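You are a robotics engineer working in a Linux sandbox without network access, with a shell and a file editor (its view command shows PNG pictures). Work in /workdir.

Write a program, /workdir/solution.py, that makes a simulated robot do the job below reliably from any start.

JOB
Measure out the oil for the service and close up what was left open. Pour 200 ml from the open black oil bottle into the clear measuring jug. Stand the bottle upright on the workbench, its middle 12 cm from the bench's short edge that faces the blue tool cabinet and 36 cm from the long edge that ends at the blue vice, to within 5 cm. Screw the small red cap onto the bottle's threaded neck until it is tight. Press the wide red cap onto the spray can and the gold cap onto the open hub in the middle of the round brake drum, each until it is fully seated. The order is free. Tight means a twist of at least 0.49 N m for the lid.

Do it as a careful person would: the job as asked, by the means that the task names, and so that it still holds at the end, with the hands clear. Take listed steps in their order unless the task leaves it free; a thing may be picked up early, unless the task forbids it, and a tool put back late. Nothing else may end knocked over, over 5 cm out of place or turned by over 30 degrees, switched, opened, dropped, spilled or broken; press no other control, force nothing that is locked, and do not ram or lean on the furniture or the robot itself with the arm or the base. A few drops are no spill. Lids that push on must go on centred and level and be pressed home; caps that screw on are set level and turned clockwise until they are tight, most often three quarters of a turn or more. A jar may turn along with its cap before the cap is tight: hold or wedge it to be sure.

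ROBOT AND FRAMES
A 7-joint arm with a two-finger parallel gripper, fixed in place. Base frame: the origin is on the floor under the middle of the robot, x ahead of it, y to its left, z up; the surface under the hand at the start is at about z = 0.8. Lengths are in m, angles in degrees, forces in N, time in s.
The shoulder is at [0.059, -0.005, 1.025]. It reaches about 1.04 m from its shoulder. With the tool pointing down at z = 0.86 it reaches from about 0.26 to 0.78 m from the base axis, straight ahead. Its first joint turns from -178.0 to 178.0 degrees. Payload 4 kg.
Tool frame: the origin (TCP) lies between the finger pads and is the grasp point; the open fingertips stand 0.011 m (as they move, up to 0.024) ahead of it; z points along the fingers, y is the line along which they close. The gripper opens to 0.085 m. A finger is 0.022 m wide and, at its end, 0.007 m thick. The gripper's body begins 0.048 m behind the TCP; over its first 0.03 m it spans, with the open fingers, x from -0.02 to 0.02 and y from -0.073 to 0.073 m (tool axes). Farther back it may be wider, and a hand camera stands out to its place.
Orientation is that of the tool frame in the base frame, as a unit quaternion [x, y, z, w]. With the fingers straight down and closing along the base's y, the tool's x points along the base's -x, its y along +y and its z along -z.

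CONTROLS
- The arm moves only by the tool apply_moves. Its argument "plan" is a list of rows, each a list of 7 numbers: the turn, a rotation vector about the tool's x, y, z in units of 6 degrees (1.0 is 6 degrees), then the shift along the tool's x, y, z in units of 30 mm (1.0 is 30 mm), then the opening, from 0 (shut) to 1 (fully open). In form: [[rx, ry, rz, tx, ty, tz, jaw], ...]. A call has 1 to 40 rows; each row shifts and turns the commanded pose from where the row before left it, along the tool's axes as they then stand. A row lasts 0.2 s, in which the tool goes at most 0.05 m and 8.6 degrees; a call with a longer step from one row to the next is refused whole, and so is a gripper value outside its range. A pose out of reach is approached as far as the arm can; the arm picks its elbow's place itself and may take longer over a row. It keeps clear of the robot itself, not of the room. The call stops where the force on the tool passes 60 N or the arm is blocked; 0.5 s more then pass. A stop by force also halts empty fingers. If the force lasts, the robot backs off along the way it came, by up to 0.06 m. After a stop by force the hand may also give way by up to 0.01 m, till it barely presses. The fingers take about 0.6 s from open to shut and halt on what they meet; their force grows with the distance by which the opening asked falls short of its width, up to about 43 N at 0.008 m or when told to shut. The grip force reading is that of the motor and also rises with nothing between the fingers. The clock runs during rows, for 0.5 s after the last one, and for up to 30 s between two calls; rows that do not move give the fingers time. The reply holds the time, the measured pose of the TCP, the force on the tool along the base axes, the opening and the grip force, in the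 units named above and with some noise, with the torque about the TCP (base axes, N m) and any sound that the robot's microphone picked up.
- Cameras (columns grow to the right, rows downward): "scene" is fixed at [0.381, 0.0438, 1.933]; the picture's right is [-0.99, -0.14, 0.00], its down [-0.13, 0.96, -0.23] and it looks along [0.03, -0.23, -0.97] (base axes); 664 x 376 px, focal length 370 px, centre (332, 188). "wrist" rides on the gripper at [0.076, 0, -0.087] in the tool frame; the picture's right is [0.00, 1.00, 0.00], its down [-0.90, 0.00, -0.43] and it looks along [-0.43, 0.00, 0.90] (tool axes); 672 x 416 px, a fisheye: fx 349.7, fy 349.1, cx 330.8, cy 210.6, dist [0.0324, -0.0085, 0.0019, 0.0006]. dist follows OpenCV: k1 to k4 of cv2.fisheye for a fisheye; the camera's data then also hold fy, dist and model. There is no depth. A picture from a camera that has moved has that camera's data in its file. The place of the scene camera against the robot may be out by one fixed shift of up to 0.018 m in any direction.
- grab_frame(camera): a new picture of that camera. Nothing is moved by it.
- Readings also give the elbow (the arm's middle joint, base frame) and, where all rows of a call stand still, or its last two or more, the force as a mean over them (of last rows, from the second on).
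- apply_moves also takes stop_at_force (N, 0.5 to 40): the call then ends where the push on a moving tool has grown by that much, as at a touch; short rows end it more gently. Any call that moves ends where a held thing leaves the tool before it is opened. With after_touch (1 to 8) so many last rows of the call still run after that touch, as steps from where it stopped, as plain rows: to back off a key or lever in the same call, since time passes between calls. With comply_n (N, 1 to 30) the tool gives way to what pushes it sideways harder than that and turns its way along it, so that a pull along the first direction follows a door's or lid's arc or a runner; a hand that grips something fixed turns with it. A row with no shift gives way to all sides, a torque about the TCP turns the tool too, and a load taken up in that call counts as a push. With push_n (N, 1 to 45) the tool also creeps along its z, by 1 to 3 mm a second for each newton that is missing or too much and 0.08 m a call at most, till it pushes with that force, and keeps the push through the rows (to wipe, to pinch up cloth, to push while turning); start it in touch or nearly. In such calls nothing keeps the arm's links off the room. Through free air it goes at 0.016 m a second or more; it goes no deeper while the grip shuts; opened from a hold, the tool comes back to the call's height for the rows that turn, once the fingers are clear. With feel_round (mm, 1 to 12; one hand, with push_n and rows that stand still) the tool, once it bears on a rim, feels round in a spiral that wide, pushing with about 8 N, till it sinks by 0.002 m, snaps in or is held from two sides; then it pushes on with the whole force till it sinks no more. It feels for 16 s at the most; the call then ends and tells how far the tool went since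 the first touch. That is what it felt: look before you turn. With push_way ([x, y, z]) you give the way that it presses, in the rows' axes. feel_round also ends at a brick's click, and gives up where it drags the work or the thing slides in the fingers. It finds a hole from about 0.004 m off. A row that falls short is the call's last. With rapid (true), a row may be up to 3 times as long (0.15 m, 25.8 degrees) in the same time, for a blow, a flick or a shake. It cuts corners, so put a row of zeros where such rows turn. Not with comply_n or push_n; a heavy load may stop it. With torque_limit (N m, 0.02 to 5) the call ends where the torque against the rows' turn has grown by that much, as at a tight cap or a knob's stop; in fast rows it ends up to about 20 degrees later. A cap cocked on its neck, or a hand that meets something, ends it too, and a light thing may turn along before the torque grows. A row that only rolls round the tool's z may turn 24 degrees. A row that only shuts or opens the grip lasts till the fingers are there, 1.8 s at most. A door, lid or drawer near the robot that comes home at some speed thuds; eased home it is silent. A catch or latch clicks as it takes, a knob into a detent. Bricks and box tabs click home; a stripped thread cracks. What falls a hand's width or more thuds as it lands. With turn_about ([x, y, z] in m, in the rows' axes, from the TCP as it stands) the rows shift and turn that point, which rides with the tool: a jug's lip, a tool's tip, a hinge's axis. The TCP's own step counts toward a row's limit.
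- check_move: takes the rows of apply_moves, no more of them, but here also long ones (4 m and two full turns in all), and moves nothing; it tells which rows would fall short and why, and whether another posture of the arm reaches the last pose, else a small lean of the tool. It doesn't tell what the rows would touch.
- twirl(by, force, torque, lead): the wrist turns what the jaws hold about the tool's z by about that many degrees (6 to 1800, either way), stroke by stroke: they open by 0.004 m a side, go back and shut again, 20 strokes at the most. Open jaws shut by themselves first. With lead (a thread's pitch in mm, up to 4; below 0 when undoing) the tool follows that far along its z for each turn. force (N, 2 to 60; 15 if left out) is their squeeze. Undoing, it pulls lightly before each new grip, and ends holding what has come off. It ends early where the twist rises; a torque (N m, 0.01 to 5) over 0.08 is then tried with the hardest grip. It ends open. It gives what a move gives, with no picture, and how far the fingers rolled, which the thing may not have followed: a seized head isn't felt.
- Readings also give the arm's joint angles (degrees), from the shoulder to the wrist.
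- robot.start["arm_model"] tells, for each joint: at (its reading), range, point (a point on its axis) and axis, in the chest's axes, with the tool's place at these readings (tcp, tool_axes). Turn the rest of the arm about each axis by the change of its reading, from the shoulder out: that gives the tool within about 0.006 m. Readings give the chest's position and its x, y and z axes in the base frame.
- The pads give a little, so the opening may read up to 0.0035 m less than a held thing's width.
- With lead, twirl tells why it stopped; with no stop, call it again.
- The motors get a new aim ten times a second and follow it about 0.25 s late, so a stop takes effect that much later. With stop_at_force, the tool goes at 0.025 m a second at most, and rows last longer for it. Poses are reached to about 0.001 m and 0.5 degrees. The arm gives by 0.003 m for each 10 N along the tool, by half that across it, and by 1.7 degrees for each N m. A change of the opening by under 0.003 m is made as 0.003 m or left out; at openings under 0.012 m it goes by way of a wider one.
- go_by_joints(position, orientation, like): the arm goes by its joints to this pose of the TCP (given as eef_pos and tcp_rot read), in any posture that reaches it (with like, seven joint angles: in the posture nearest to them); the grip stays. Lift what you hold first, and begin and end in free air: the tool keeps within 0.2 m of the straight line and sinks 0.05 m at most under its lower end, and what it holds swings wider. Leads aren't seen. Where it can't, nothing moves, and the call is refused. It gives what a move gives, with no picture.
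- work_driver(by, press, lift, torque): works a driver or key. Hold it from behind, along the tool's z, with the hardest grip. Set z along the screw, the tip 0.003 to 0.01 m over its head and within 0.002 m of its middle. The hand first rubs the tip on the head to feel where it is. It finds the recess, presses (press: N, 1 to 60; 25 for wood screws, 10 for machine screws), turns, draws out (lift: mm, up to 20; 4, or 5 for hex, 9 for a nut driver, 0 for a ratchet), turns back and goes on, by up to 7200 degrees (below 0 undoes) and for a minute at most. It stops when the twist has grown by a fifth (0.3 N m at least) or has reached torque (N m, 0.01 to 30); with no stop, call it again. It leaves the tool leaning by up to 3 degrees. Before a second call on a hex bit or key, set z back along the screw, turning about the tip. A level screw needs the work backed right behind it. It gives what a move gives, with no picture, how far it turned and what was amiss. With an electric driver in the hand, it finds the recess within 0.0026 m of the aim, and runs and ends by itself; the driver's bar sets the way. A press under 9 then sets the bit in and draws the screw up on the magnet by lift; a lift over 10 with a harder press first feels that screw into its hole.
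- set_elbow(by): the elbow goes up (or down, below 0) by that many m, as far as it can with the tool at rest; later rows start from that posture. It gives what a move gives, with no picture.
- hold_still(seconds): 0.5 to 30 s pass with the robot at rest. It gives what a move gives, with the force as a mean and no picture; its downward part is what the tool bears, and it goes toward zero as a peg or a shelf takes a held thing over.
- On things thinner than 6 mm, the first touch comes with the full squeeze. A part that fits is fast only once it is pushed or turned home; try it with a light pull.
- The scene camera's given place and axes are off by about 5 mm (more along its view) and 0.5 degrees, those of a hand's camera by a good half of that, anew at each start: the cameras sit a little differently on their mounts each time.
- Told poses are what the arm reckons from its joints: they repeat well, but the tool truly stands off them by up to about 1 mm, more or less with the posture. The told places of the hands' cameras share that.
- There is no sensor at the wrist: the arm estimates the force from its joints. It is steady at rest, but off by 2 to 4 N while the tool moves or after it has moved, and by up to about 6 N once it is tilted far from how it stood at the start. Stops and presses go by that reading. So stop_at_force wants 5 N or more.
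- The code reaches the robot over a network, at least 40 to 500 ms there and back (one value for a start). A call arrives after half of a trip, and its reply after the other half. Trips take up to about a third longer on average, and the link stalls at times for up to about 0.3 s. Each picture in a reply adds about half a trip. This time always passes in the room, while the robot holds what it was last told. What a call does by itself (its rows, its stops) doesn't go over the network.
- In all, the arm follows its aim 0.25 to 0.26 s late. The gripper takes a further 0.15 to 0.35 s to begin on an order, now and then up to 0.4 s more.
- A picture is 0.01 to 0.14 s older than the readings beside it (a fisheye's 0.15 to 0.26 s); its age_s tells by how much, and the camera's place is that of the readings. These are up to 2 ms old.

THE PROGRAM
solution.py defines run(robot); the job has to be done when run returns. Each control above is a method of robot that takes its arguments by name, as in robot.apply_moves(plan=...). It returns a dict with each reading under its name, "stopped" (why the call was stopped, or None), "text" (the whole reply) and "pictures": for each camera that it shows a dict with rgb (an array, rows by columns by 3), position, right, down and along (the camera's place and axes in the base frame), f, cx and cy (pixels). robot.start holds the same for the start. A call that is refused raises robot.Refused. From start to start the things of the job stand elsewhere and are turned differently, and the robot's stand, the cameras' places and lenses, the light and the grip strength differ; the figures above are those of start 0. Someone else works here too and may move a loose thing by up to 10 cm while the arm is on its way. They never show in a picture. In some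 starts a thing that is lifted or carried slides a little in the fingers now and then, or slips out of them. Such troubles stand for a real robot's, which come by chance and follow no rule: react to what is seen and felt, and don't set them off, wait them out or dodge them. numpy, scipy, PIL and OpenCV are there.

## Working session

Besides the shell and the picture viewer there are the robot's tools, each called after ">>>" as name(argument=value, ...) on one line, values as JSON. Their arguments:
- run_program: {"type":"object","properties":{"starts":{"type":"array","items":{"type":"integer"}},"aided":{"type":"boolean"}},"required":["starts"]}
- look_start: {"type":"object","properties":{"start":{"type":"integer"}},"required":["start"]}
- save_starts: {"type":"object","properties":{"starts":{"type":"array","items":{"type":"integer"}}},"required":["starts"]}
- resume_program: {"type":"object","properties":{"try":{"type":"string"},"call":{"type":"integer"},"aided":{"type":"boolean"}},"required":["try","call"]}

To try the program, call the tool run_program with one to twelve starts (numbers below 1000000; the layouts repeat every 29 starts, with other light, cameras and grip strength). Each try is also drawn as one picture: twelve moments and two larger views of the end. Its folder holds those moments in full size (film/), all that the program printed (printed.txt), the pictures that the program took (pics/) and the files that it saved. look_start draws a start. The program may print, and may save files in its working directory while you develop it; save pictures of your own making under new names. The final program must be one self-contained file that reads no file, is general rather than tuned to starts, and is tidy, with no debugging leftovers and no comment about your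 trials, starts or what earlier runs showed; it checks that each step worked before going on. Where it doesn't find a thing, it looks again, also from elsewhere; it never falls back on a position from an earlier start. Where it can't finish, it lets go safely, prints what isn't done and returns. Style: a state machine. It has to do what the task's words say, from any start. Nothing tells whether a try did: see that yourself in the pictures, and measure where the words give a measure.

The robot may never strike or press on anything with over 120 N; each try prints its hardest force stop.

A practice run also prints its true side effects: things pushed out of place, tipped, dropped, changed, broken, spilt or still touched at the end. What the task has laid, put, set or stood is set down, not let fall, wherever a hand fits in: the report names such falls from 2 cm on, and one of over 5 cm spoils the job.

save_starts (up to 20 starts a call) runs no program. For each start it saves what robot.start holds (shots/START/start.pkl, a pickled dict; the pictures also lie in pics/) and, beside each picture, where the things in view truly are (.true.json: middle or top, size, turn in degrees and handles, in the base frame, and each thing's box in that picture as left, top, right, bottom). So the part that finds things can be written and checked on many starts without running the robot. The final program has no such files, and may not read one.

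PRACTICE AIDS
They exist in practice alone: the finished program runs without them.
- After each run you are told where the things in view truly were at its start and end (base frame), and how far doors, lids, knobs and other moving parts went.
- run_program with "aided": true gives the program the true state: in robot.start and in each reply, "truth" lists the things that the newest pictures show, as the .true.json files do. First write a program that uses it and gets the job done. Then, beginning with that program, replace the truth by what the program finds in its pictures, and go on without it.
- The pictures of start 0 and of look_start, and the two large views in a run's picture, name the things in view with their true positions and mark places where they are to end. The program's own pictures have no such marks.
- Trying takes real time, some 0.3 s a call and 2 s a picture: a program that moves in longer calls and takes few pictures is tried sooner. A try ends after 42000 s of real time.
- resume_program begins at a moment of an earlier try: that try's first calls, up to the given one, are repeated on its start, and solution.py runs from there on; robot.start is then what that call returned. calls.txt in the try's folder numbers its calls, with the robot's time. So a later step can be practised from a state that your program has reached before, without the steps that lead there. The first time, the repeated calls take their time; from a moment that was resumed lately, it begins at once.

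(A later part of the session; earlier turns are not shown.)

```bash
cd /workdir; cat dev/p5_eye.py
```

```text
# What takes up room around each thing's foot: (x, y of one end, x, y of the other, radius, height).
BULK = {
    "small cap": [(0, 0, 0, 0, 0.02, 0.022)],
    "wide cap": [(0, 0, 0, 0, 0.033, 0.046)],
    "gold cap": [(0, 0, 0, 0, 0.028, 0.03)],
    "drum": [(0, 0, 0, 0, 0.094, 0.049), (0, 0, 0, 0, 0.068, 0.068)],
    "can": [(0, 0, 0, 0, 0.033, 0.145), (0, 0, 0, 0, 0.015, 0.161)],
    "jug": [(0, 0, 0, 0, 0.06, 0.145), (-0.06, 0, 0.09, 0, 0.013, 0.145)],
    "bottle": [(-0.032, 0, 0.032, 0, 0.029, 0.175), (0, 0, 0, 0, 0.022, 0.226)],
    "vice": [(0, -0.02, 0, 0.02, 0.065, 0.015), (-0.04, -0.06, -0.04, 0.06, 0.025, 0.015),
             (0.04, -0.06, 0.04, 0.06, 0.025, 0.015), (-0.045, -0.02, -0.045, 0.02, 0.02, 0.07),
             (-0.02, 0, 0.09, 0, 0.042, 0.1), (0.057, -0.05, 0.057, 0.05, 0.035, 0.127),
             (0.13, -0.07, 0.13, 0.07, 0.015, 0.1)],
}
LOOSE = ("drum", "bottle", "jug", "can", "wide cap", "gold cap", "small cap")
CLUTTER_HEIGHT = 0.08
# The camera's places for a survey: distance from the base axis, azimuth from the bench's middle, height, lean.
SURVEY = ((0.43, -22, 0.55, -18), (0.43, 22, 0.55, -18), (0.53, 24, 0.52, -3), (0.66, 15, 0.5, 4),
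          (0.66, -15, 0.5, 4), (0.53, -24, 0.52, -3))


class Eye:
    """Takes pictures, and keeps track of where the things are and of what the hand holds."""

    def __init__(self, robot, arm, room):
        self.robot, self.arm, self.room = robot, arm, room
        self.lens = Lens(robot.start["pictures"]["wrist"])
        scene = robot.start["pictures"]["scene"]
        place, along = np.array(scene["position"]), np.array(scene["along"])
        self.middle = place + along * (BENCH_Z - place[2]) / along[2]
        self.mount, self.tint, self.corner = np.zeros(6), None, None
        self.bare = None
        self.things, self.held = {}, {}
        self.handled = set()

    def place_of(self, name):
        if name not in self.things:
            raise Trouble("the %s has not been found" % name)
        return self.things[name][0]

    def note(self, name, pose):
        self.things[name] = pose
        foot, rot = pose
        if tilt_of(pose):
            shape, middle = SHAPES[name], middle_of(name, pose)[:2]
            self.room.put(name, (middle, middle, np.hypot(shape.radius, shape.height / 2), 2 * shape.radius))
            return
        self.room.put(name, *[((foot + rot @ [x0, y0, 0])[:2], (foot + rot @ [x1, y1, 0])[:2], radius,
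                               foot[2] - BENCH_Z + height) for x0, y0, x1, y1, radius, height in BULK[name]])

    def forget(self, name):
        self.things.pop(name, None)
        self.room.things.pop(name, None)

    def tilts(self, name):
        """How a thing may rest: a cap that the hand has been at may have fallen over."""
        return (0, 90) if name in self.handled and name in TOP_RIMS else (0,)

    def snap(self):
        """A new view, taken at rest."""
        self.arm.wait()
        view = View(self.robot.grab_frame(camera="wrist")["pictures"]["wrist"], self.arm.width, self.mount)
        if self.tint is not None:
            view.balance(self.tint)
        return view

    def past_load(self, view):
        for name, pose in self.held.items():
            view.hide(SHAPES[name], chain(self.arm.pose, pose))
        return view

    def refit_load(self, name, view):
        """How the load sits in the hand (its pose in the tool frame), seeing that it may have slid on the pads."""
        held = self.held[name]
        if name != "bottle" or slant(held) < 140:
            return self.fit_in_hand(name, held, view)
        cap = chain(held, CAP_ON_BOTTLE)
        place, rot = self.fit_in_hand("small cap", cap, view)
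        return chain((place, rot if angle_between(rot, cap[1]) > 6 else cap[1]), undo(CAP_ON_BOTTLE))

    def fit_in_hand(self, name, held, view):
        tool, shape = self.arm.pose, SHAPES[name]
        parts, rims = shape.parts, [TOP_RIMS[name]] if name in TOP_RIMS else []
        if name == "wide cap":
            squeeze = LEVEL + ((self.arm.width - 0.002) / 0.0634 - 1) * np.outer(held[1][1], held[1][1])
            parts, rims = [parts[0] @ squeeze], [rims[0] @ squeeze]
        shape = Shape(shape.sure, shape.height, parts, rims, colour=None if name == "gold cap" else shape.colour)
        free, view.free = view.free, np.ones_like(view.free)
        slide = 0.011 if name == "bottle" else 0.006
        near = [(held[0] + slide * way[[0, 2, 1]], held[1]) for way in (np.zeros(3), *circle(1, 6))]
        far = [chain((np.zeros(3), turn([0, 1, 0], swing)), (held[0] - sunk * held[1][:, 2], held[1]))
               for swing in range(-20, 21, 10) for sunk in (0, 0.02, 0.04, 0.06) if name == "bottle"]
        found = []
        for guesses, spin in ((near, 0.5), (near + far, 7)):
            spread = np.array([slide, 0.001, slide, 0.3, spin, 0])
            found.append(best_fit(shape, [view], [chain(tool, guess) for guess in guesses], spread, tool[1]))
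        view.free = free
        pose, quality = found[found[1][1] > 1.1 * found[0][1]]
        return chain(undo(tool), pose) if quality > 0.75 * shape.sure else held

    def on_bench(self, xy, margin=0.0):
        inside = ((xy - self.corner[0][:2]) @ self.corner[1][:2, :2] < -margin).all(-1)
        return inside & (np.linalg.norm(xy, axis=-1) < 1.08)

    def vacant(self, xy, name):
        """Where on the bench a thing might stand, given the others."""
        room = Room()
        room.things = {other: self.room.things[other] for other, pose in self.things.items()
                       if pose[0][2] < BENCH_Z + 0.05}
        points = np.concatenate([xy, np.full(xy.shape[:-1] + (1,), BENCH_Z + 0.012)], -1)
        return self.on_bench(xy, 0.012) & (room.gap(points[..., None, :], 0, (name, "bench")) > 0.012)

    def survey(self, names, swing=0.0):
        """Looks over the whole bench from above and notes where these things are. Gives those that it missed."""
        if self.corner is None:
            self.room.put("unknown", (self.middle[:2], self.middle[:2], 2.0, 0.225))
        views = []
        for reach, aside, height, lean in SURVEY:
            choices = [(out, down, inward, roll) for out in (0, 0.06) for down in (0, 0.07) for inward in (0, 0.5)
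                       for roll in (0, 25, -25)]
            poses = []
            for out, down, inward, roll in choices:
                azimuth = azimuth_of(self.middle) + swing + aside * (1 - inward)
                place = at((reach + out) * heading(azimuth), height - down)
                poses.append([camera_pose(place, azimuth + roll, lean - 90 * out)])
            self.arm.reach(poses, np.abs(choices) @ [8, 8, 2, 0.02])
            views.append(self.snap())
        if self.corner is None:
            views.append(View(self.robot.start["pictures"]["wrist"]))
            self.mount, self.tint = find_mount(views), bench_tint(views)
            for view in views:
                view.correct(self.mount)
                view.balance(self.tint)
        chart = Chart(views, 0.6 * heading(azimuth_of(self.middle)), 0.6)
        if self.corner is None:
            self.find_bench(chart)
            self.room.things.pop("unknown")
        known = dict(self.things)
        for name in names:
            self.forget(name)
        for name in names:
            pose, quality = locate(name, chart, lambda xy: self.vacant(xy, name), self.tilts(name))
            if quality > SHAPES[name].sure:
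                self.note(name, self.with_handle(views, pose) if name == "jug" else pose)
        missed = [name for name in names if name not in self.things]
        for name in set(missed) & set(known):
            self.note(name, known[name])
        self.map_clutter(chart)
        return missed

    def find_bench(self, chart):
        """Finds the vice, then the two edges that meet at it. The corner's x axis points out over the short edge."""
        vice, quality = locate("vice", chart, lambda xy: np.linalg.norm(xy, axis=-1) < 0.9)
        guess = vice[0] + vice[1] @ [0.065, 0.11, 0], vice[1]
        corner, sharp = best_fit(SHAPES["corner"], chart.views, [guess], level_spread(0.03, 3))
        if quality < SHAPES["vice"].sure or sharp < SHAPES["corner"].sure:
            raise Trouble("the bench's corner with the vice was not found")
        self.corner = corner
        self.note("vice", fit(SHAPES["vice"], chart.views, (vice[0], corner[1]), level_spread(0.004))[0])

    @staticmethod
    def with_handle(views, jug):
        poses = [(jug[0], turn(UP, yaw)) for yaw in range(0, 360, 30)]
        return best_fit(SHAPES["handle"], views, poses, level_spread(0, 16))[0]

    def map_clutter(self, chart):
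        """Whatever is neither bench nor flat blue cloth nor a known thing is taken as something to keep clear of."""
        for view in chart.views:
            for name, pose in self.things.items():
                view.hide(SHAPES[name], pose, 5)
        (bench, count), (cloth, _) = chart.layer("bench", 0.012), chart.layer("blue", 0.012)
        xy = chart.grid.points(0)[..., :2]
        odd = (bench + cloth < 0.25 * count) & self.on_bench(xy, 0.02)
        odd = cv2.morphologyEx(np.uint8(odd), cv2.MORPH_OPEN, np.ones((7, 7)))
        distance = (ndimage.distance_transform_edt(1 - odd) - ndimage.distance_transform_edt(odd)) * chart.grid.cell
        self.room.layers = [(chart.grid, distance, CLUTTER_HEIGHT)] if odd.any() else []
        self.bare = chart.grid, ndimage.distance_transform_edt(cloth < 0.5 * count + 0.1) * chart.grid.cell

    def free_places(self):
        """The roomiest places on the bare bench within easy reach."""
        grid, bare = self.bare
        points = grid.points(0.02)
        xy, reach = points[..., :2], np.linalg.norm(points[..., :2], axis=-1)
        room = np.minimum(bare, self.room.gap(points[..., None, :], 0, ("bench",)))
        room = np.where(self.on_bench(xy, 0.08) & (reach > 0.35) & (reach < 0.68), room, -1)
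        for _ in range(4):
            place = grid.peak(room)[0]
            room[np.linalg.norm(xy - place, axis=-1) < 0.08] = -1
            yield at(place, 0)

    def spot(self, name, view, tilts=()):
        """Finds a thing at or near its last known place. Gives how far it has moved, or None."""
        shape, before = SHAPES[name], self.things[name]

        def nearby(xy):
            return self.vacant(xy, name) & (np.linalg.norm(xy - before[0][:2], axis=-1) < 0.15)

        spin = 6 if name == "bottle" or tilt_of(before) == 90 else 0
        pose, quality = best_fit(shape, [view], [before], level_spread(0.006, spin))
        other, better = locate(name, Chart([view], before[0], 0.22), nearby, tilts or (tilt_of(before),))
        if better > quality + (0.01 if tilt_of(other) == 90 else 0.05):
            pose, quality = (self.with_handle([view], other) if name == "jug" else other), better
        if quality < shape.sure:
            return None
        self.note(name, pose)
        return apart(pose[0], before[0])

    def follow_others(self, name, view):
        """Finds anew the other things that should show in a view and don't. Tells whether any has moved."""
        moved = []
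        for other, pose in list(self.things.items()):
            shape = SHAPES[other]
            if other in LOOSE and other != name and shape.outline(view, pose)[3].mean() > 0.75 \
                    and not self.blocked(self.arm.pose, middle_of(other, pose), (other,)) \
                    and fit(shape, [view], pose, level_spread(0.004), 3)[1] < 0.65 * shape.sure:
                moved.append(self.spot(other, view) or 0)
        return max(moved, default=0) > 0.008

    def sighting(self, target, rot, pixel, tcp_z):
        """The tool's pose with these axes and at this height from which a point shows at a pixel."""
        ray = rot @ CAMERA_AXES.T @ self.lens.ray(pixel)
        lens = rot @ CAMERA_AT
        return target + ray * (tcp_z + lens[2] - target[2]) / min(ray[2], -0.05) - lens, rot

    def blocked(self, pose, target, skip):
        """Whether something stands between the camera and a point."""
        sight = np.linspace(pose[0] + pose[1] @ CAMERA_AT, target, 12)[:-1]
        return bool(self.room.gap(sight, 0.02, skip) < 0)

    def face(self, name, distance, steep, aside=0.0):
        """Takes the empty hand to where it has a good view of a thing, and gives that view."""
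        foot = self.place_of(name)
        target = middle_of(name, self.things[name])
        choices = [(swing, lift) for swing in range(-150, 181, 30) for lift in (0, 15, 30) if steep + lift <= 100]
        poses, costs = [], []
        for swing, lift in choices:
            azimuth, lean = azimuth_of(foot) + swing, 90 - steep - lift
            poses.append([camera_pose(target - distance * leaning(azimuth, lean)[:, 2], azimuth, lean - 8)])
            costs.append(abs(swing - aside) / 90 + lift / 20 + 5 * self.blocked(poses[-1][0], target, (name,)))
        self.arm.reach(poses, costs, least=0.03, wanted=0.07)
        return self.snap()

    def look_at(self, name):
        """Goes and finds a thing anew, if need be from several sides."""
        for distance, aside in ((0.33, 0), (0.4, 50), (0.45, -50)):
            view = self.face(name, distance, 70, aside)
            if self.spot(name, view, self.tilts(name)) is not None:
                pose = self.things[name]
                if 90 in self.tilts(name) and tilt_of(pose) != 90 and pose[0][2] < BENCH_Z + 0.05:
                    self.note(name, resting(name, pose[0], 180 * shows_hollow(name, view, pose), 0))
                self.follow_others(name, view)
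                return self.things[name]
        raise Trouble("the %s is not where it was" % name)
```

```bash
cd /workdir; sed -n 1,370p dev/p6_job.py
```

```text
# --------------------------------------------------------------------------------------------------------- oil

OIL_WANTED, OIL_NEWTONS_PER_ML = 200, 0.00853
DRY_TILT, STEEPEST = 55, 102
# The millilitres that the bottle keeps at each tilt, with a broad side down.
TILTS = (0, 45, 60, 65, 70, 73, 76, 78, 80, 82, 94, STEEPEST)
KEPT = (949, 940, 913, 890, 852, 817, 765, 717, 648, 564, 84, 0)


class Gauge:
    """Reckons how much oil has run out, by weighing many guesses of the bottle's fill and of the flow."""

    def __init__(self, poured=0.0, left=None):
        """Begins with what is in the jug, and with what an earlier gauge took to be left in the bottle."""
        guesses = np.meshgrid(np.arange(150.0, 940, 3), np.geomspace(8, 26, 9), (0.85, 0.93, 1, 1.08, 1.16))
        self.left, self.briskness, self.scale = (guess.ravel() for guess in guesses)
        self.out = np.full(len(self.left), poured)
        self.misfit = ((self.left - left) / 25) ** 2 if left else 0 * self.left
        self.time, self.rest = 0.0, []

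    def excess(self, tilt):
        """What each guess has over the lip's level."""
        return np.maximum(0, self.scale * (self.left - np.interp(tilt, TILTS, KEPT)))

    def flow(self, tilt):
        return self.briskness * (self.excess(tilt) / 100) ** 1.5

    def advance(self, tilt, time):
        """Lets the oil run at this tilt up to a time."""
        for _ in range(8):
            flowed = self.flow(tilt) * max(0, time - self.time) / 8
            self.out, self.left = self.out + flowed, self.left - flowed / self.scale
        self.time = max(time, self.time)

    def weigh(self, newtons):
        """Takes in a force reading. Only those of one rest can be compared, since any move shifts them."""
        self.rest.append(newtons / OIL_NEWTONS_PER_ML - self.out)

    def misfits(self):
        return self.misfit + (len(self.rest) * np.var(self.rest, 0) / 3.0 ** 2 if self.rest else 0)

    def end_rest(self):
        self.misfit, self.rest = self.misfits(), []

    def weights(self):
        misfits = self.misfits()
        weights = np.exp((misfits.min() - misfits) / 2)
        return weights / weights.sum()

    def poured(self, tilt, ahead):
        """The millilitres that will be in the jug so many seconds ahead."""
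        return float(self.weights() @ (self.out + ahead * self.flow(tilt)))

    def remains(self):
        return float(self.weights() @ self.left)

    def tilt_for(self, excess):
        """The tilt at which this much, and hardly more, stands over the lip's level."""
        order = np.argsort(self.left)
        most = self.left[order][np.searchsorted(np.cumsum(self.weights()[order]), 0.85)]
        return float(np.interp(most - excess, KEPT[::-1], TILTS[::-1]))


# --------------------------------------------------------------------------------------------------------- job

# How a thing is held: its width as the jaws read it, the opening asked, the fingers' height over its foot.
Hold = namedtuple("Hold", "width ask low")
HOLDS = {"gold cap": Hold(0.0496, 0, 0.012), "wide cap": Hold(0.0625, 0.056, 0.012),
         "small cap": Hold(0.0393, 0, 0.003), "can": Hold(0.066, 0.06, 0.108), "bottle": Hold(0.033, 0, 0.199)}
SIDE_HOLD = Hold(0.0552, 0, 0.125)
# What a cap goes on, the height of that seat's top and of the cap's foot when it is on, and the push that sets it.
Cap = namedtuple("Cap", "seat rim home push")
CAPS = {"gold cap": Cap("drum", 0.068, 0.060, 24), "wide cap": Cap("can", 0.161, 0.130, 14),
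        "small cap": Cap("bottle", 0.223, 0.205, 18)}
# Each thing that is carried, as balls about its foot.
LOADS = {"gold cap": np.array([[0, 0, 0.015, 0.028]]), "wide cap": np.array([[0, 0, 0.022, 0.036]]),
         "small cap": np.array([[0, 0, 0.011, 0.021]]),
         "can": np.array([[0, 0, z, 0.033] for z in (0.02, 0.055, 0.09, 0.128)]),
         "bottle": np.array([[x, 0, z, 0.029] for x in (-0.032, 0, 0.032) for z in (0.02, 0.052, 0.084, 0.116, 0.148)]
                            + [[0, 0, 0.2, 0.022]])}
AROUND = range(-165, 181, 15)
OPEN = 0.085
TIGHT_TORQUE = 0.49
GOAL_FROM_CORNER = np.array([-0.12, -0.36, 0])
WEDGE_FROM_VICE = np.array([-0.092, -0.035, 0])
DUTIES = {"gold cap": "the gold cap is not pressed home on the hub",
          "wide cap": "the wide cap is not pressed home on the spray can",
          "oil": "the oil is not measured out",
          "bottle": "the bottle does not stand at its place",
          "small cap": "the small cap is not tight on the bottle"}
AFTER = {"bottle": "oil", "small cap": "bottle"}


def top_grip(name, azimuth, lean):
    """The tool's pose that holds a round thing from above, about the thing's foot."""
    hold, rot = HOLDS[name], leaning(azimuth, lean)
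    edge = 0.011 * min(1, lean / 25)
    height = hold.low + (0.011 - edge) * np.sin(np.radians(lean))
    return height * UP - rot @ [-edge, 0, fingertip(hold.width)], rot


def side_grip(end, pitch):
    """The tool's pose that holds the bottle by its broad faces, coming from one end."""
    return SIDE_HOLD.low * UP - 0.026 * heading(end), leaning(end, 90 - pitch)


def tip_grip(name, tilt, azimuth, lean, width):
    """The tool's pose, about the foot of a fallen cap, that takes it by its middle with the very fingertips."""
    half, rot = SHAPES[name].height / 2, turn([0, 1, 0], -tilt) @ leaning(azimuth, lean)
    return half * UP - (fingertip(width) + 0.011 - half) * rot[:, 2], rot


def tipped(jug, way, side, tilt):
    """The bottle's pose when it tips toward the azimuth way, one broad side down, its lip over the jug."""
    rot = turn(UP, way + 90 * side) @ turn([1, 0, 0], side * tilt)
    height = np.interp(tilt, (0, 30, 45, 60, 75, 100), (0.315, 0.285, 0.26, 0.235, 0.21, 0.195))
    lip = jug + height * UP - np.interp(tilt, (0, 30, 45), (0.11, 0.05, 0.02)) * heading(way)
    return lip - rot @ [0, -side * 0.0165, 0.21], rot


def standing(grip, foot, azimuth):
    """The tool's pose, facing the azimuth, at which a thing in this grip stands upright on a place."""
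    return chain((foot, turn(UP, azimuth - facing(grip[1]))), grip)


def as_load(name, pose):
    """A thing's balls in the tool frame, given its pose there."""
    return np.column_stack([LOADS[name][:, :3] @ pose[1].T + pose[0], LOADS[name][:, 3]])


def ways_to_take(name, pose, grips, back=0.0):
    """Paths down to each grip on a thing and up again, beginning where the fingers are well above it."""
    top, paths = max((part @ pose[1][2]).max() for part in SHAPES[name].parts) + pose[0][2], []
    for grip in grips:
        tool = chain(pose, grip)
        before, lift = backed(tool, back), top - tool[0][2] + 0.06
        paths.append([raised(before, lift), raised(before, lift / 2), before, tool, raised(tool, 0.05)])
    return paths


def ways_down(poses, grip):
    """Paths that bring a thing in this grip down to each pose, and take the empty hand away."""
    downs = [chain(pose, grip) for pose in poses]
    return [[raised(down, 0.12), raised(down, 0.06), down] + [raised(backed(down, 0.02), by) for by in (0, 0.08, 0.17)]
            for down in downs]


def ways_to_pour(jug, grip):
    """Paths that tip the bottle over the jug, and for each the way and side that tipped() takes."""
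    choices = [(way, side) for way in range(0, 360, 10) for side in (1, -1)]
    tilts = np.linspace(0, STEEPEST, 8)
    return [[chain(tipped(jug, *choice, tilt), grip) for tilt in tilts] for choice in choices], choices


class Job:
    """The state machine. Each state is a method that returns the next state; a Trouble leads to recover."""

    def __init__(self, robot):
        self.robot, self.room = robot, Room()
        self.arm = Arm(robot, self.room)
        self.eye = Eye(robot, self.arm, self.room)
        self.oil, self.oil_left = 0.0, None
        self.todo, self.duty = list(DUTIES), "survey"
        self.seated = set()
        self.failures, self.moves = Counter(), Counter()
        self.can_stood = self.spout = None

    def run(self):
        state = self.survey
        while state:
            try:
                state = state()
            except (Trouble, self.robot.Refused) as trouble:
                print("%s: %s" % (state.__name__, trouble))
                self.failures[self.duty] += 1
                state = self.recover if sum(self.failures.values()) < 30 else None
        for duty in self.todo:
            print("Not done:", DUTIES[duty])

    # States: the course of the job

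    def survey(self):
        """Finds the things on the bench, looking again from other places for those that are missed."""
        self.duty = "survey"
        covered = self.seated | {CAPS[name].seat for name in self.seated - {"small cap"}}
        names = [name for name in LOOSE if name not in covered]
        for swing in (0, 12, -12):
            names = self.eye.survey(names, swing + 4 * self.failures["survey"])
            if not names:
                break
        return self.choose

    def choose(self):
        ready = [duty for duty in self.todo if self.failures[duty] < 5 and AFTER.get(duty) not in self.todo]
        if not ready:
            return self.finish
        self.duty = min(ready, key=lambda duty: (duty not in self.seated, self.failures[duty]))
        if self.duty in self.seated:
            return self.wedge if self.duty == "small cap" else self.check_cap
        return self.take_cap if self.duty in CAPS else self.take_bottle

    def recover(self):
        """Frees the hand of whatever it still holds, and begins anew with a look at the bench."""
        arm = self.arm
        arm.wait()
        name = next(iter(self.eye.held), None)
        if name and arm.grips() and name not in self.seated:
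            self.moves["unload"] += 1
            if self.moves["unload"] < 4:
                self.unload(name)
            else:
                arm.touch(raised(arm.pose, -0.5), 7)
        self.moves["unload"] = 0
        self.let_go()
        for _ in range(2):
            arm.rise(0.05)
        return self.survey if self.failures["survey"] < 3 else self.finish

    def finish(self):
        self.arm.rise(0.05)

    # States: the caps

    def take_cap(self):
        name, cap = self.duty, CAPS[self.duty]
        seat = self.eye.place_of(cap.seat)
        pose = self.eye.look_at(name)
        grips, costs = [], []
        for lean in (0,) if name == "small cap" else (0, 15, 25, 35, 45, 55):
            grip = top_grip(name, 0, lean)
            onward = self.arm.price(self.ways_onto(seat, grip), skip=(cap.seat, name), load=as_load(name, undo(grip)))
            grips += [top_grip(name, azimuth, lean) for azimuth in AROUND]
            costs += [onward + lean / 60] * len(AROUND)
        if tilt_of(pose) == 0 and self.price_of_taking(name, pose, grips, costs) < np.inf:
            self.take(name, grips, costs, HOLDS[name])
            return self.set_cap
        if tilt_of(pose) == 0 and self.shift_can(name, grips, costs):
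            return self.take_cap
        return self.fetch_cap

    def fetch_cap(self):
        """Brings a cap that has fallen over, or stands in an awkward place, to a free place and nearer to upright."""
        name, eye = self.duty, self.eye
        self.count(name, 8, "the %s does not come to stand upright" % name)
        tilt, height = tilt_of(eye.things[name]), SHAPES[name].height
        ways = [(HOLDS[name], (0, 180), (0,) if tilt == 90 else AROUND)]
        if tilt == 90:
            ways.append((Hold(height, height - 0.008, 0), (90, -90), (0,)))
        poses, prices = self.spare_poses(name)
        for hold, azimuths, spins in ways:
            grips, costs, plain = [], [], []
            for azimuth in azimuths:
                for lean in (-45, -35, 0, 20, 35, 45, 55):
                    grip = tip_grip(name, tilt, azimuth, lean, hold.width)
                    onward = self.arm.price(ways_down(poses, grip), prices, skip=(name, "bench"))
                    grips += [chain((np.zeros(3), turn(UP, spin)), grip) for spin in spins]
                    costs += [onward + abs(lean) / 100] * len(spins)
                    plain += [grip] * len(spins)
            if self.price_of_taking(name, eye.things[name], grips, costs) < np.inf:
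                self.hold(name, undo(plain[self.take(name, grips, costs, hold)]))
                self.put_down(name, poses, prices)
                return self.take_cap
        raise Trouble("the hand can't get at the %s" % name)

    def set_cap(self):
        arm, eye, name, cap = self.arm, self.eye, self.duty, CAPS[self.duty]
        paths = self.ways_onto(eye.place_of(cap.seat), undo(eye.held[name]))
        path = paths[arm.reach(paths, skip=(cap.seat,))]
        view = self.watch_load(name)
        moved = eye.spot(cap.seat, view)
        if moved is None:
            raise Trouble("the %s is not where it was" % cap.seat)
        if moved > 0.015:
            return self.set_cap
        foot = at(eye.place_of(cap.seat), cap.home)
        home = standing(undo(eye.held[name]), foot, facing(path[2][1]))
        arm.trace([raised(home, cap.rim - cap.home + 0.03)])
        arm.trace([raised(home, cap.rim - cap.home + 0.008)], 0.02)
        arm.sounds = ""
        arm.touch(raised(home, -0.003), 7)
        if arm.p[2] > home[0][2] + 0.0065:
            arm.press(10, 5, feel_round=6)
        self.check_hold(name, HOLDS[name])
        if arm.p[2] > home[0][2] + 0.0065:
            raise Trouble("the %s does not go onto its seat" % name)
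        self.seated.add(name)
        if name == "small cap":
            return self.run_down
        eye.note(name, (foot, LEVEL))
        arm.press(cap.push, 10)
        self.let_go()
        arm.withdraw(0.08)
        return self.check_cap

    def check_cap(self):
        """A push-on cap is home when it shows on its seat and has been heard to snap."""
        self.seated.discard(self.duty)
        self.eye.look_at(self.duty)
        if self.eye.place_of(self.duty)[2] < BENCH_Z + 0.05:
            raise Trouble("the %s has come off its seat" % self.duty)
        self.seated.add(self.duty)
        if "snap" not in self.arm.sounds:
            return self.press_cap
        self.todo.remove(self.duty)
        return self.choose

    def press_cap(self):
        """Presses the cap home from above with the shut fingertips."""
        arm, name = self.arm, self.duty
        top = self.eye.place_of(name) + SHAPES[name].height * UP
        choices = [(azimuth, lean) for azimuth in AROUND for lean in (0, 15, 25, 35, 45)]
        paths = []
        for azimuth, lean in choices:
            rot = leaning(azimuth, lean)
            tool = top - rot @ [-0.011 * min(1, lean / 10), 0, fingertip(0.01)], rot
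            paths.append([raised(tool, 0.06), raised(tool, 0.006), raised(tool, -0.01)])
        path = paths[arm.reach(paths, [lean / 60 for _, lean in choices], skip=(name, CAPS[name].seat))]
        arm.grip(0)
        arm.trace([path[1]], 0.02)
        for force in (15, 25, 35, 45):
            if "snap" not in arm.sounds:
                arm.press(force, 12)
        arm.withdraw(0.06)
        arm.grip(OPEN)
        if "snap" not in arm.sounds:
            raise Trouble("the %s did not snap home" % name)
        return self.check_cap

    def run_down(self):
        """Turns the small cap down its thread, until the bottle goes round with it."""
        arm, eye = self.arm, self.eye
        for _ in range(4):
            before = eye.things["bottle"]
            arm.roll([10] * 29, push_n=CAPS["small cap"].push)
            view = eye.past_load(eye.snap())
            guesses = [(before[0], turn(UP, yaw)) for yaw in range(0, 180, 20)]
            pose, quality = best_fit(SHAPES["bottle"], [view], guesses, level_spread(0.008, 12))
            if quality < SHAPES["bottle"].sure:
                raise Trouble("the bottle does not show under the hand")
            eye.note("bottle", pose)
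            if abs(wrapped(azimuth_of(pose[1][:, 0]) - azimuth_of(before[1][:, 0]), 180)) > 8:
                self.let_go()
                arm.withdraw(0.05)
                return self.wedge
            arm.grip(0.06)
            arm.withdraw(0.0)
            arm.roll([-20] * 14 + [-10])
            arm.grip(0)
        raise Trouble("the small cap does not take the thread")

    def wedge(self):
        """Carries the bottle by its cap to the vice, whose back keeps it from turning, and tightens the cap there."""
        arm, eye = self.arm, self.eye
        start, vice = eye.look_at("bottle"), eye.things["vice"]
        back = (start[0] if apart(start[0], self.goal()) < 0.025 else self.goal()), start[1]
        grips = [raised(top_grip("small cap", end, 0), CAPS["small cap"].home - 0.008) for end in (0, 180)]
        paths, costs, choices = [], [], []
        for grip in grips:
            for yaw in (90, -90):
                for lift, aside in ((0.022, 0.02), (0.022, 0.035), (0.022, 0.005), (0.05, 0.02), (0.1, 0.02)):
                    end = chain(vice, (WEDGE_FROM_VICE, turn(UP, yaw)))
                    near = end[0] + vice[1] @ [-aside, 0, 0], end[1]
                    far = near[0] + vice[1] @ [0, -0.07, 0], end[1]
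                    way = [start, *line(start, far, count=5), *line(far, near, count=2), *line(near, far, count=2),
                           *line(far, back, count=5)]
                    way = [chain(raised(pose, lift), grip) for pose in way]
                    paths.append([raised(way[0], 0.03), *way[:8], rolled(way[7], 50), *way[7:]])
                    costs.append(20 * lift)
                    choices.append((grip, chain(end, grip)))
        index = arm.reach(paths, costs, skip=("bottle", "bench"), load=as_load("bottle", undo(grips[0])),
```

```bash
cd /workdir; sed -n 371,712p dev/p6_job.py
```

```text
                          laden=set(range(1, 18)) - {9}, wanted=0.015, least=0.002)
        path, (grip, snug) = paths[index], choices[index]
        if arm.touch(chain(start, grip), 10):
            raise Trouble("the hand met something on its way to the small cap")
        arm.grip(0)
        self.hold("bottle", undo(grip))
        self.check_hold("small cap", HOLDS["small cap"])
        arm.trace(path[1:9], 0.015, 5)
        self.watch_load("bottle")
        if np.linalg.norm(eye.held["bottle"][0] - undo(grip)[0]) > 0.008:
            raise Trouble("the bottle has slid in the fingers")
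        tight = self.tighten(snug, vice[1])
        self.hold("bottle", rolled(eye.held["bottle"], facing(path[8][1]) - facing(arm.rot)))
        arm.trace([(path[12][0], arm.rot), *path[12:]], 0.012, 4)
        self.watch_load("bottle")
        self.set_down("bottle", standing(undo(eye.held["bottle"]), back[0], facing(arm.rot)))
        arm.withdraw(0.08)
        if not tight:
            raise Trouble("the small cap did not come tight")
        return self.check_bottle

    def check_bottle(self):
        if apart(self.eye.look_at("bottle")[0], self.goal()) > 0.038:
            raise Trouble("the bottle is not at its place")
        self.todo.remove("small cap")
        return self.choose

    # States: the oil

    def take_bottle(self):
        jug = self.eye.place_of("jug")
        bottle = self.eye.look_at("bottle")
        poses, prices = self.goal_poses()
        grips, costs = [], []
        for pitch in (12, 20, 28, 36):
            grip = side_grip(0, pitch)
            load = as_load("bottle", undo(grip))
            onward = self.arm.price(ways_down(poses, grip), prices, skip=("bottle", "bench"), load=load, laden=range(3))
            if "oil" in self.todo:
                onward += self.arm.price(ways_to_pour(jug, grip)[0], skip=("bottle",), load=load, wanted=0.02)
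            grips += [grip, side_grip(180, pitch)]
            costs += [onward + abs(pitch - 22) / 40] * 2
        if self.price_of_taking("bottle", bottle, grips, costs, 0.02) == np.inf and self.moves["bottle"] < 3:
            poses = [(bottle[0] + share * (self.goal() - bottle[0]), bottle[1] @ turn(UP, yaw))
                     for share in (0.4, 1) for yaw in range(-90, 91, 30)]
            self.shift("bottle", poses, [self.price_of_taking("bottle", pose, grips, costs, 0.02) for pose in poses])
            return self.take_bottle
        self.take("bottle", grips, costs, SIDE_HOLD, 0.02)
        return self.measure if "oil" in self.todo else self.stand_bottle

    def measure(self):
        """With the bottle upright in the hand, finds the jug and reads how much oil is in it."""
        arm, eye = self.arm, self.eye
        grip, jug = undo(eye.held["bottle"]), eye.place_of("jug")
        paths, costs = [], []
        for azimuth in AROUND:
            for height in (0.05, 0.11, 0.17):
                for column in (125, 537):
                    p, rot = standing(grip, at(jug, height), azimuth)
                    paths.append([eye.sighting(jug + 0.04 * UP, rot, (column, 215), p[2])])
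                    costs.append(10 * height + 5 * eye.blocked(paths[-1][0], jug + 0.02 * UP, ("jug",)))
        arm.reach(paths, costs, grip[1][2], least=0.02, wanted=0.05)
        view = self.watch_load("bottle")
        moved = eye.spot("jug", view)
        if moved is None:
            raise Trouble("the jug is not where it was")
        if moved > 0.03:
            return self.measure
        oil = read_oil(view, eye.place_of("jug"))
        if oil is None:
            raise Trouble("the oil's level can't be made out")
        self.oil = oil
        if oil > OIL_WANTED - 7:
            print("The jug holds %.0f ml." % oil)
            self.todo.remove("oil")
            self.duty = "bottle"
            return self.stand_bottle
        return self.aim if self.fit_to_pour() else self.stand_bottle

    def aim(self):
        """Brings the lip over the jug, short of the tilt at which oil runs, and looks whether all is still in place."""
        arm, eye = self.arm, self.eye
        grip, jug = undo(eye.held["bottle"]), eye.place_of("jug")
        paths, choices = ways_to_pour(jug, grip)
        self.spout = (jug, *choices[arm.reach(paths, upright=grip[1][2], wanted=0.02)])
        self.watch_load("bottle")
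        if self.fit_to_pour():
            self.tip(DRY_TILT)
            moved = eye.spot("jug", self.watch_load("bottle"))
            if self.fit_to_pour() and (moved or 0) < 0.012:
                return self.pour
            self.tip(0)
        self.count("aim", 6, "the bottle does not come to hang right over the jug")
        return self.measure

    def pour(self):
        """Tips the bottle step by step, and meters the oil by how the load lightens while the arm is at rest."""
        arm, gauge = self.arm, Gauge(self.oil, self.oil_left)
        target, steps = OIL_WANTED - 0.075 * (OIL_WANTED - self.oil), 0
        try:
            while (missing := target - gauge.poured(self.tilt(), 1.4)) > 0 and len(gauge.rest) < 25 and steps < 20:
                was, wanted = self.tilt(), gauge.tilt_for(min(150, missing + 50))
                if steps == 0 or (len(gauge.rest) >= 3 and wanted > was + 0.7):
                    gauge.end_rest()
                    self.tip(wanted)
                    gauge.advance(was, arm.reply["time"] - 0.1)
                    steps += 1
                weight = arm.wait(0.7)[2]
                gauge.advance(self.tilt(), arm.reply["time"] - 0.35)
                gauge.weigh(weight)
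        finally:
            gauge.end_rest()
            gauge.advance(self.tilt(), arm.reply["time"] + 0.9)
            self.oil_left = gauge.remains()
            if arm.grips():
                self.tip(0)
        if missing > 0 and gauge.poured(0, 0) < self.oil + 3:
            raise Trouble("no more oil comes")
        return self.measure

    def stand_bottle(self):
        self.put_down("bottle", *self.goal_poses())
        if "oil" not in self.todo:
            self.todo.remove("bottle")
        return self.choose

    # Places and ways

    def goal(self):
        return self.eye.corner[0] + self.eye.corner[1] @ GOAL_FROM_CORNER

    def goal_poses(self):
        """Poses of the bottle at and close around its goal, with their costs."""
        choices = [(offset, yaw) for offset in [np.zeros(3), *circle(0.022, 6)] for yaw in AROUND[::2]]
        return ([(self.goal() + offset, self.eye.corner[1] @ turn(UP, yaw)) for offset, yaw in choices],
                [40 * np.linalg.norm(offset) for offset, _ in choices])

    def spare_poses(self, name):
        """Poses at free places, with their costs. Failing better, a cap may lie there with its top to the robot."""
        choices = [(place, tilt, yaw) for place in self.eye.free_places() for yaw in AROUND[1::2]
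                   for tilt in ((0, 90) if name in CAPS else (0,))]
        return ([resting(name, place, tilt, azimuth_of(-place) + yaw) for place, tilt, yaw in choices],
                [tilt / 90 * (5 + abs(yaw) / 60) for _, tilt, yaw in choices])

    def ways_onto(self, seat, grip):
        """Paths that bring the cap onto its seat, each beginning where the seat is in view."""
        cap, paths = CAPS[self.duty], []
        for azimuth in AROUND:
            home = standing(grip, at(seat, cap.home), azimuth_of(seat) + azimuth)
            over = raised(home, cap.rim - cap.home + 0.03)
            look = self.eye.sighting(at(seat, cap.rim), home[1], (331, 130), over[0][2] + 0.04)
            turns = [rolled(home, by) for by in range(50, 301, 50)] if self.duty == "small cap" else []
            paths.append([look, over, home] + turns)
        return paths

    def price_of_taking(self, name, pose, grips, costs, back=0.0):
        return self.arm.price(ways_to_take(name, pose, grips, back), costs, skip=(name, "bench"))

    # Steps that the states share

    def take(self, name, grips, costs, hold, back=0.0, lift=0.05):
        """Grips a thing in the best of several ways (the tool's poses about its foot), lifts it and tells which."""
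        arm, eye = self.arm, self.eye
        tilt = tilt_of(eye.things[name])
        for _ in range(4):
            index = arm.reach(ways_to_take(name, eye.things[name], grips, back), costs, skip=(name, "bench"))
            view = eye.snap()
            moved = eye.spot(name, view)
            if moved is None:
                eye.look_at(name)
            elif not eye.follow_others(name, view) and moved < 0.008:
                break
        else:
            raise Trouble("the %s does not stay in place" % name)
        if tilt_of(eye.things[name]) != tilt:
            raise Trouble("the %s has turned over" % name)
        over, _, before, tool, _ = ways_to_take(name, eye.things[name], [grips[index]], back)[0]
        arm.trace([over])
        eye.handled.add(name)
        if arm.touch(before, 10) or (back and arm.touch(tool, 10)):
            raise Trouble("the hand met something on its way to the %s" % name)
        arm.grip(hold.ask)
        p, rot = chain(undo(arm.pose), eye.things[name])
        self.hold(name, (p - (p + rot @ (grips[index][0][2] * UP))[1] * LEVEL[1], rot))
        self.check_hold(name, hold)
        arm.trace([raised(arm.pose, lift)], 0.015)
        self.check_hold(name, hold)
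        return index

    def shift_can(self, name, grips, costs):
        """Sets the spray can a little aside, if that makes room for the hand at a cap. Tells whether it did."""
        eye = self.eye
        if self.moves["can"] > 2 or "wide cap" in self.seated or apart(eye.place_of("can"), eye.place_of(name)) > 0.2:
            return False
        can = eye.look_at("can")
        if not self.moves["can"]:
            self.can_stood = can[0]
        poses, prices = [(self.can_stood + offset, LEVEL) for offset in circle(0.04, 12)], []
        for pose in poses:
            eye.note("can", pose)
            prices.append(self.price_of_taking(name, eye.things[name], grips, costs))
        eye.note("can", can)
        if min(prices) < np.inf:
            self.shift("can", poses, prices)
        return min(prices) < np.inf

    def shift(self, name, poses, costs):
        """Takes a thing from above, carries it low over the bench and stands it at the best of several poses."""
        arm, start = self.arm, self.eye.things[name]
        if min(costs) == np.inf:
            raise Trouble("there is no better place for the %s" % name)
        leans = (25, 35, 50) if name == "can" else (0, 20, 35)
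        grips = [top_grip(name, azimuth, lean) for lean in leans for azimuth in AROUND]
        self.moves[name] += 1
        self.take(name, grips, np.repeat(leans, len(AROUND)) / 100, HOLDS[name], lift=0.018)
        grip, paths, prices = undo(self.eye.held[name]), [], []
        now = chain(raised(arm.pose, -0.018), self.eye.held[name])
        if apart(now[0], start[0]) > 0.01:
            raise Trouble("the %s was moved" % name)
        for pose, cost in zip(poses, costs):
            for lift in (0.018, 0.05, 0.1, 0.18):
                way = [raised(step, lift) for step in (now, *line(now, pose, count=6))] + [pose, raised(pose, 0.07)]
                paths.append([chain(step, grip) for step in way])
                prices.append(cost + 15 * lift + 3 * apart(now[0], pose[0]) + angle_between(now[1], pose[1]) / 300)
        options = arm.options(paths, prices, ("bench",), here=True, wanted=0.02, least=0.004)
        if not options:
            raise Trouble("no way found to set the %s aside" % name)
        *way, down, clear = paths[options[0][1]]
        arm.trace(way, 0.015, 5)
        self.set_down(name, down)
        arm.trace([clear], 0.02)

    def count(self, move, most, complaint):
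        """Keeps a move from being repeated without end."""
        self.moves[move] += 1
        if self.moves[move] > most:
            raise Trouble(complaint)

    def check_hold(self, name, hold):
        if not self.arm.grips() or abs(self.arm.width - hold.width) > 0.005:
            raise Trouble("the fingers don't hold the %s" % name)

    def hold(self, name, pose):
        self.eye.forget(name)
        self.eye.held = {name: pose}
        self.arm.load = as_load(name, pose)

    def let_go(self):
        self.arm.grip(OPEN)
        self.eye.held, self.arm.load = {}, NO_BALLS

    def watch_load(self, name):
        """Looks whether the load has slid in the fingers. Gives the view, with the load masked out."""
        view = self.eye.snap()
        if not self.arm.grips():
            raise Trouble("the %s has left the fingers" % name)
        self.hold(name, self.eye.refit_load(name, view))
        return self.eye.past_load(view)

    def unload(self, name):
        """Sets the load down right below if it hangs low over a vacant place, and else at a free place."""
        arm, eye = self.arm, self.eye
        arm.withdraw(0.02)
        pose = chain(arm.pose, eye.held[name])
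        rest = settled(name, pose)
        if pose[0][2] < rest[0][2] + 0.08 and angle_between(pose[1], rest[1]) < 25 and eye.vacant(rest[0][:2], name):
            self.set_down(name, chain(rest, undo(eye.held[name])))
        else:
            arm.rise(0.04)
            self.put_down(name, *self.spare_poses(name))

    def put_down(self, name, poses, costs):
        """Carries the load to the best of several poses, sets it down there and takes the hand away."""
        arm, eye = self.arm, self.eye
        for _ in range(3):
            before = eye.held[name]
            index = arm.reach(ways_down(poses, undo(before)), costs, None if name in CAPS else before[1][:, 2],
                              skip=("bench",), laden=range(3))
            if name in CAPS:
                break
            if not eye.follow_others(name, self.watch_load(name)) and angle_between(before[1], eye.held[name][1]) < 3:
                break
        path = ways_down([poses[index]], undo(eye.held[name]))[0]
        self.set_down(name, path[2])
        arm.trace([backed(arm.pose, 0.02), path[-1]], 0.02)

    def set_down(self, name, down):
        """Lowers the load until the bench bears it, and lets go."""
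        arm = self.arm
        arm.trace([raised(down, 0.018)], 0.02)
        if not arm.touch(raised(down, -0.015), 7):
            raise Trouble("the %s does not come to stand" % name)
        self.eye.note(name, settled(name, chain(arm.pose, self.eye.held[name])))
        self.let_go()

    def fit_to_pour(self):
        """Whether the fingers are still well on the bottle's flat sides."""
        place = undo(self.eye.held["bottle"])[0]
        return abs(place[0]) < 0.036 and place[2] < SIDE_HOLD.low + 0.016 and self.arm.width > SIDE_HOLD.width - 0.002

    def tilt(self):
        return slant(chain(self.arm.pose, self.eye.held["bottle"]))

    def tip(self, end):
        """Tips the bottle to this tilt, along the way that keeps its lip over the jug."""
        start, grip = self.tilt(), undo(self.eye.held["bottle"])
        tilts = np.linspace(start, end, 2 + int(abs(end - start) / 5))[1:]
        self.arm.trace([chain(tipped(*self.spout, tilt), grip) for tilt in tilts], 0.045, 8)

    def twist(self, by, **options):
        """Turns the tool clockwise about the vertical and gives the torque against that."""
        self.arm.follow([(self.arm.p, turn(UP, -by) @ self.arm.rot)], 0.004, 0.51 * abs(by), **options)
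        return self.arm.reply["torque"][2]

    def tighten(self, snug, vice_axes):
        """Bears down on the bottle, its foot against the vice, and turns its cap. Tells whether that came tight.

        The torque's reading errs anew after every move, so means are compared: in free air, and under load.
        """
        arm, free = self.arm, self.arm.pose
        toward, along, _ = vice_axes.T
        slack = []
        for _ in range(3):
            self.twist(-6)
            slack += [self.twist(2) for _ in range(3)]
        arm.trace([raised((snug[0] - 0.006 * toward, snug[1]), 0.008), raised(snug, 0.004)], 0.004)
        push = float(np.clip(0.55 * arm.reply["grasp_force"], 14, 22))
        arm.press(push, 8)
        cap, lean = arm.p - 0.008 * UP, turn(along, -4)
        arm.follow([(cap + lean @ (arm.p - cap) + 0.002 * toward - 0.004 * along, lean @ arm.rot)], 0.004, 2, push_n=push)
        readings, most = [], 0.0
        while len(readings) < 20 and most < TIGHT_TORQUE + 0.22:
            readings.append(self.twist(2, push_n=push) - np.mean(slack))
            most = max(most, sum(readings[-5:]) / 5)
        upright = leaning(facing(arm.rot), 0)
        arm.withdraw(0.012)
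        arm.trace([(free[0], upright)], 0.006, 2)
        return most > TIGHT_TORQUE + 0.09


def run(robot):
    Job(robot).run()
```

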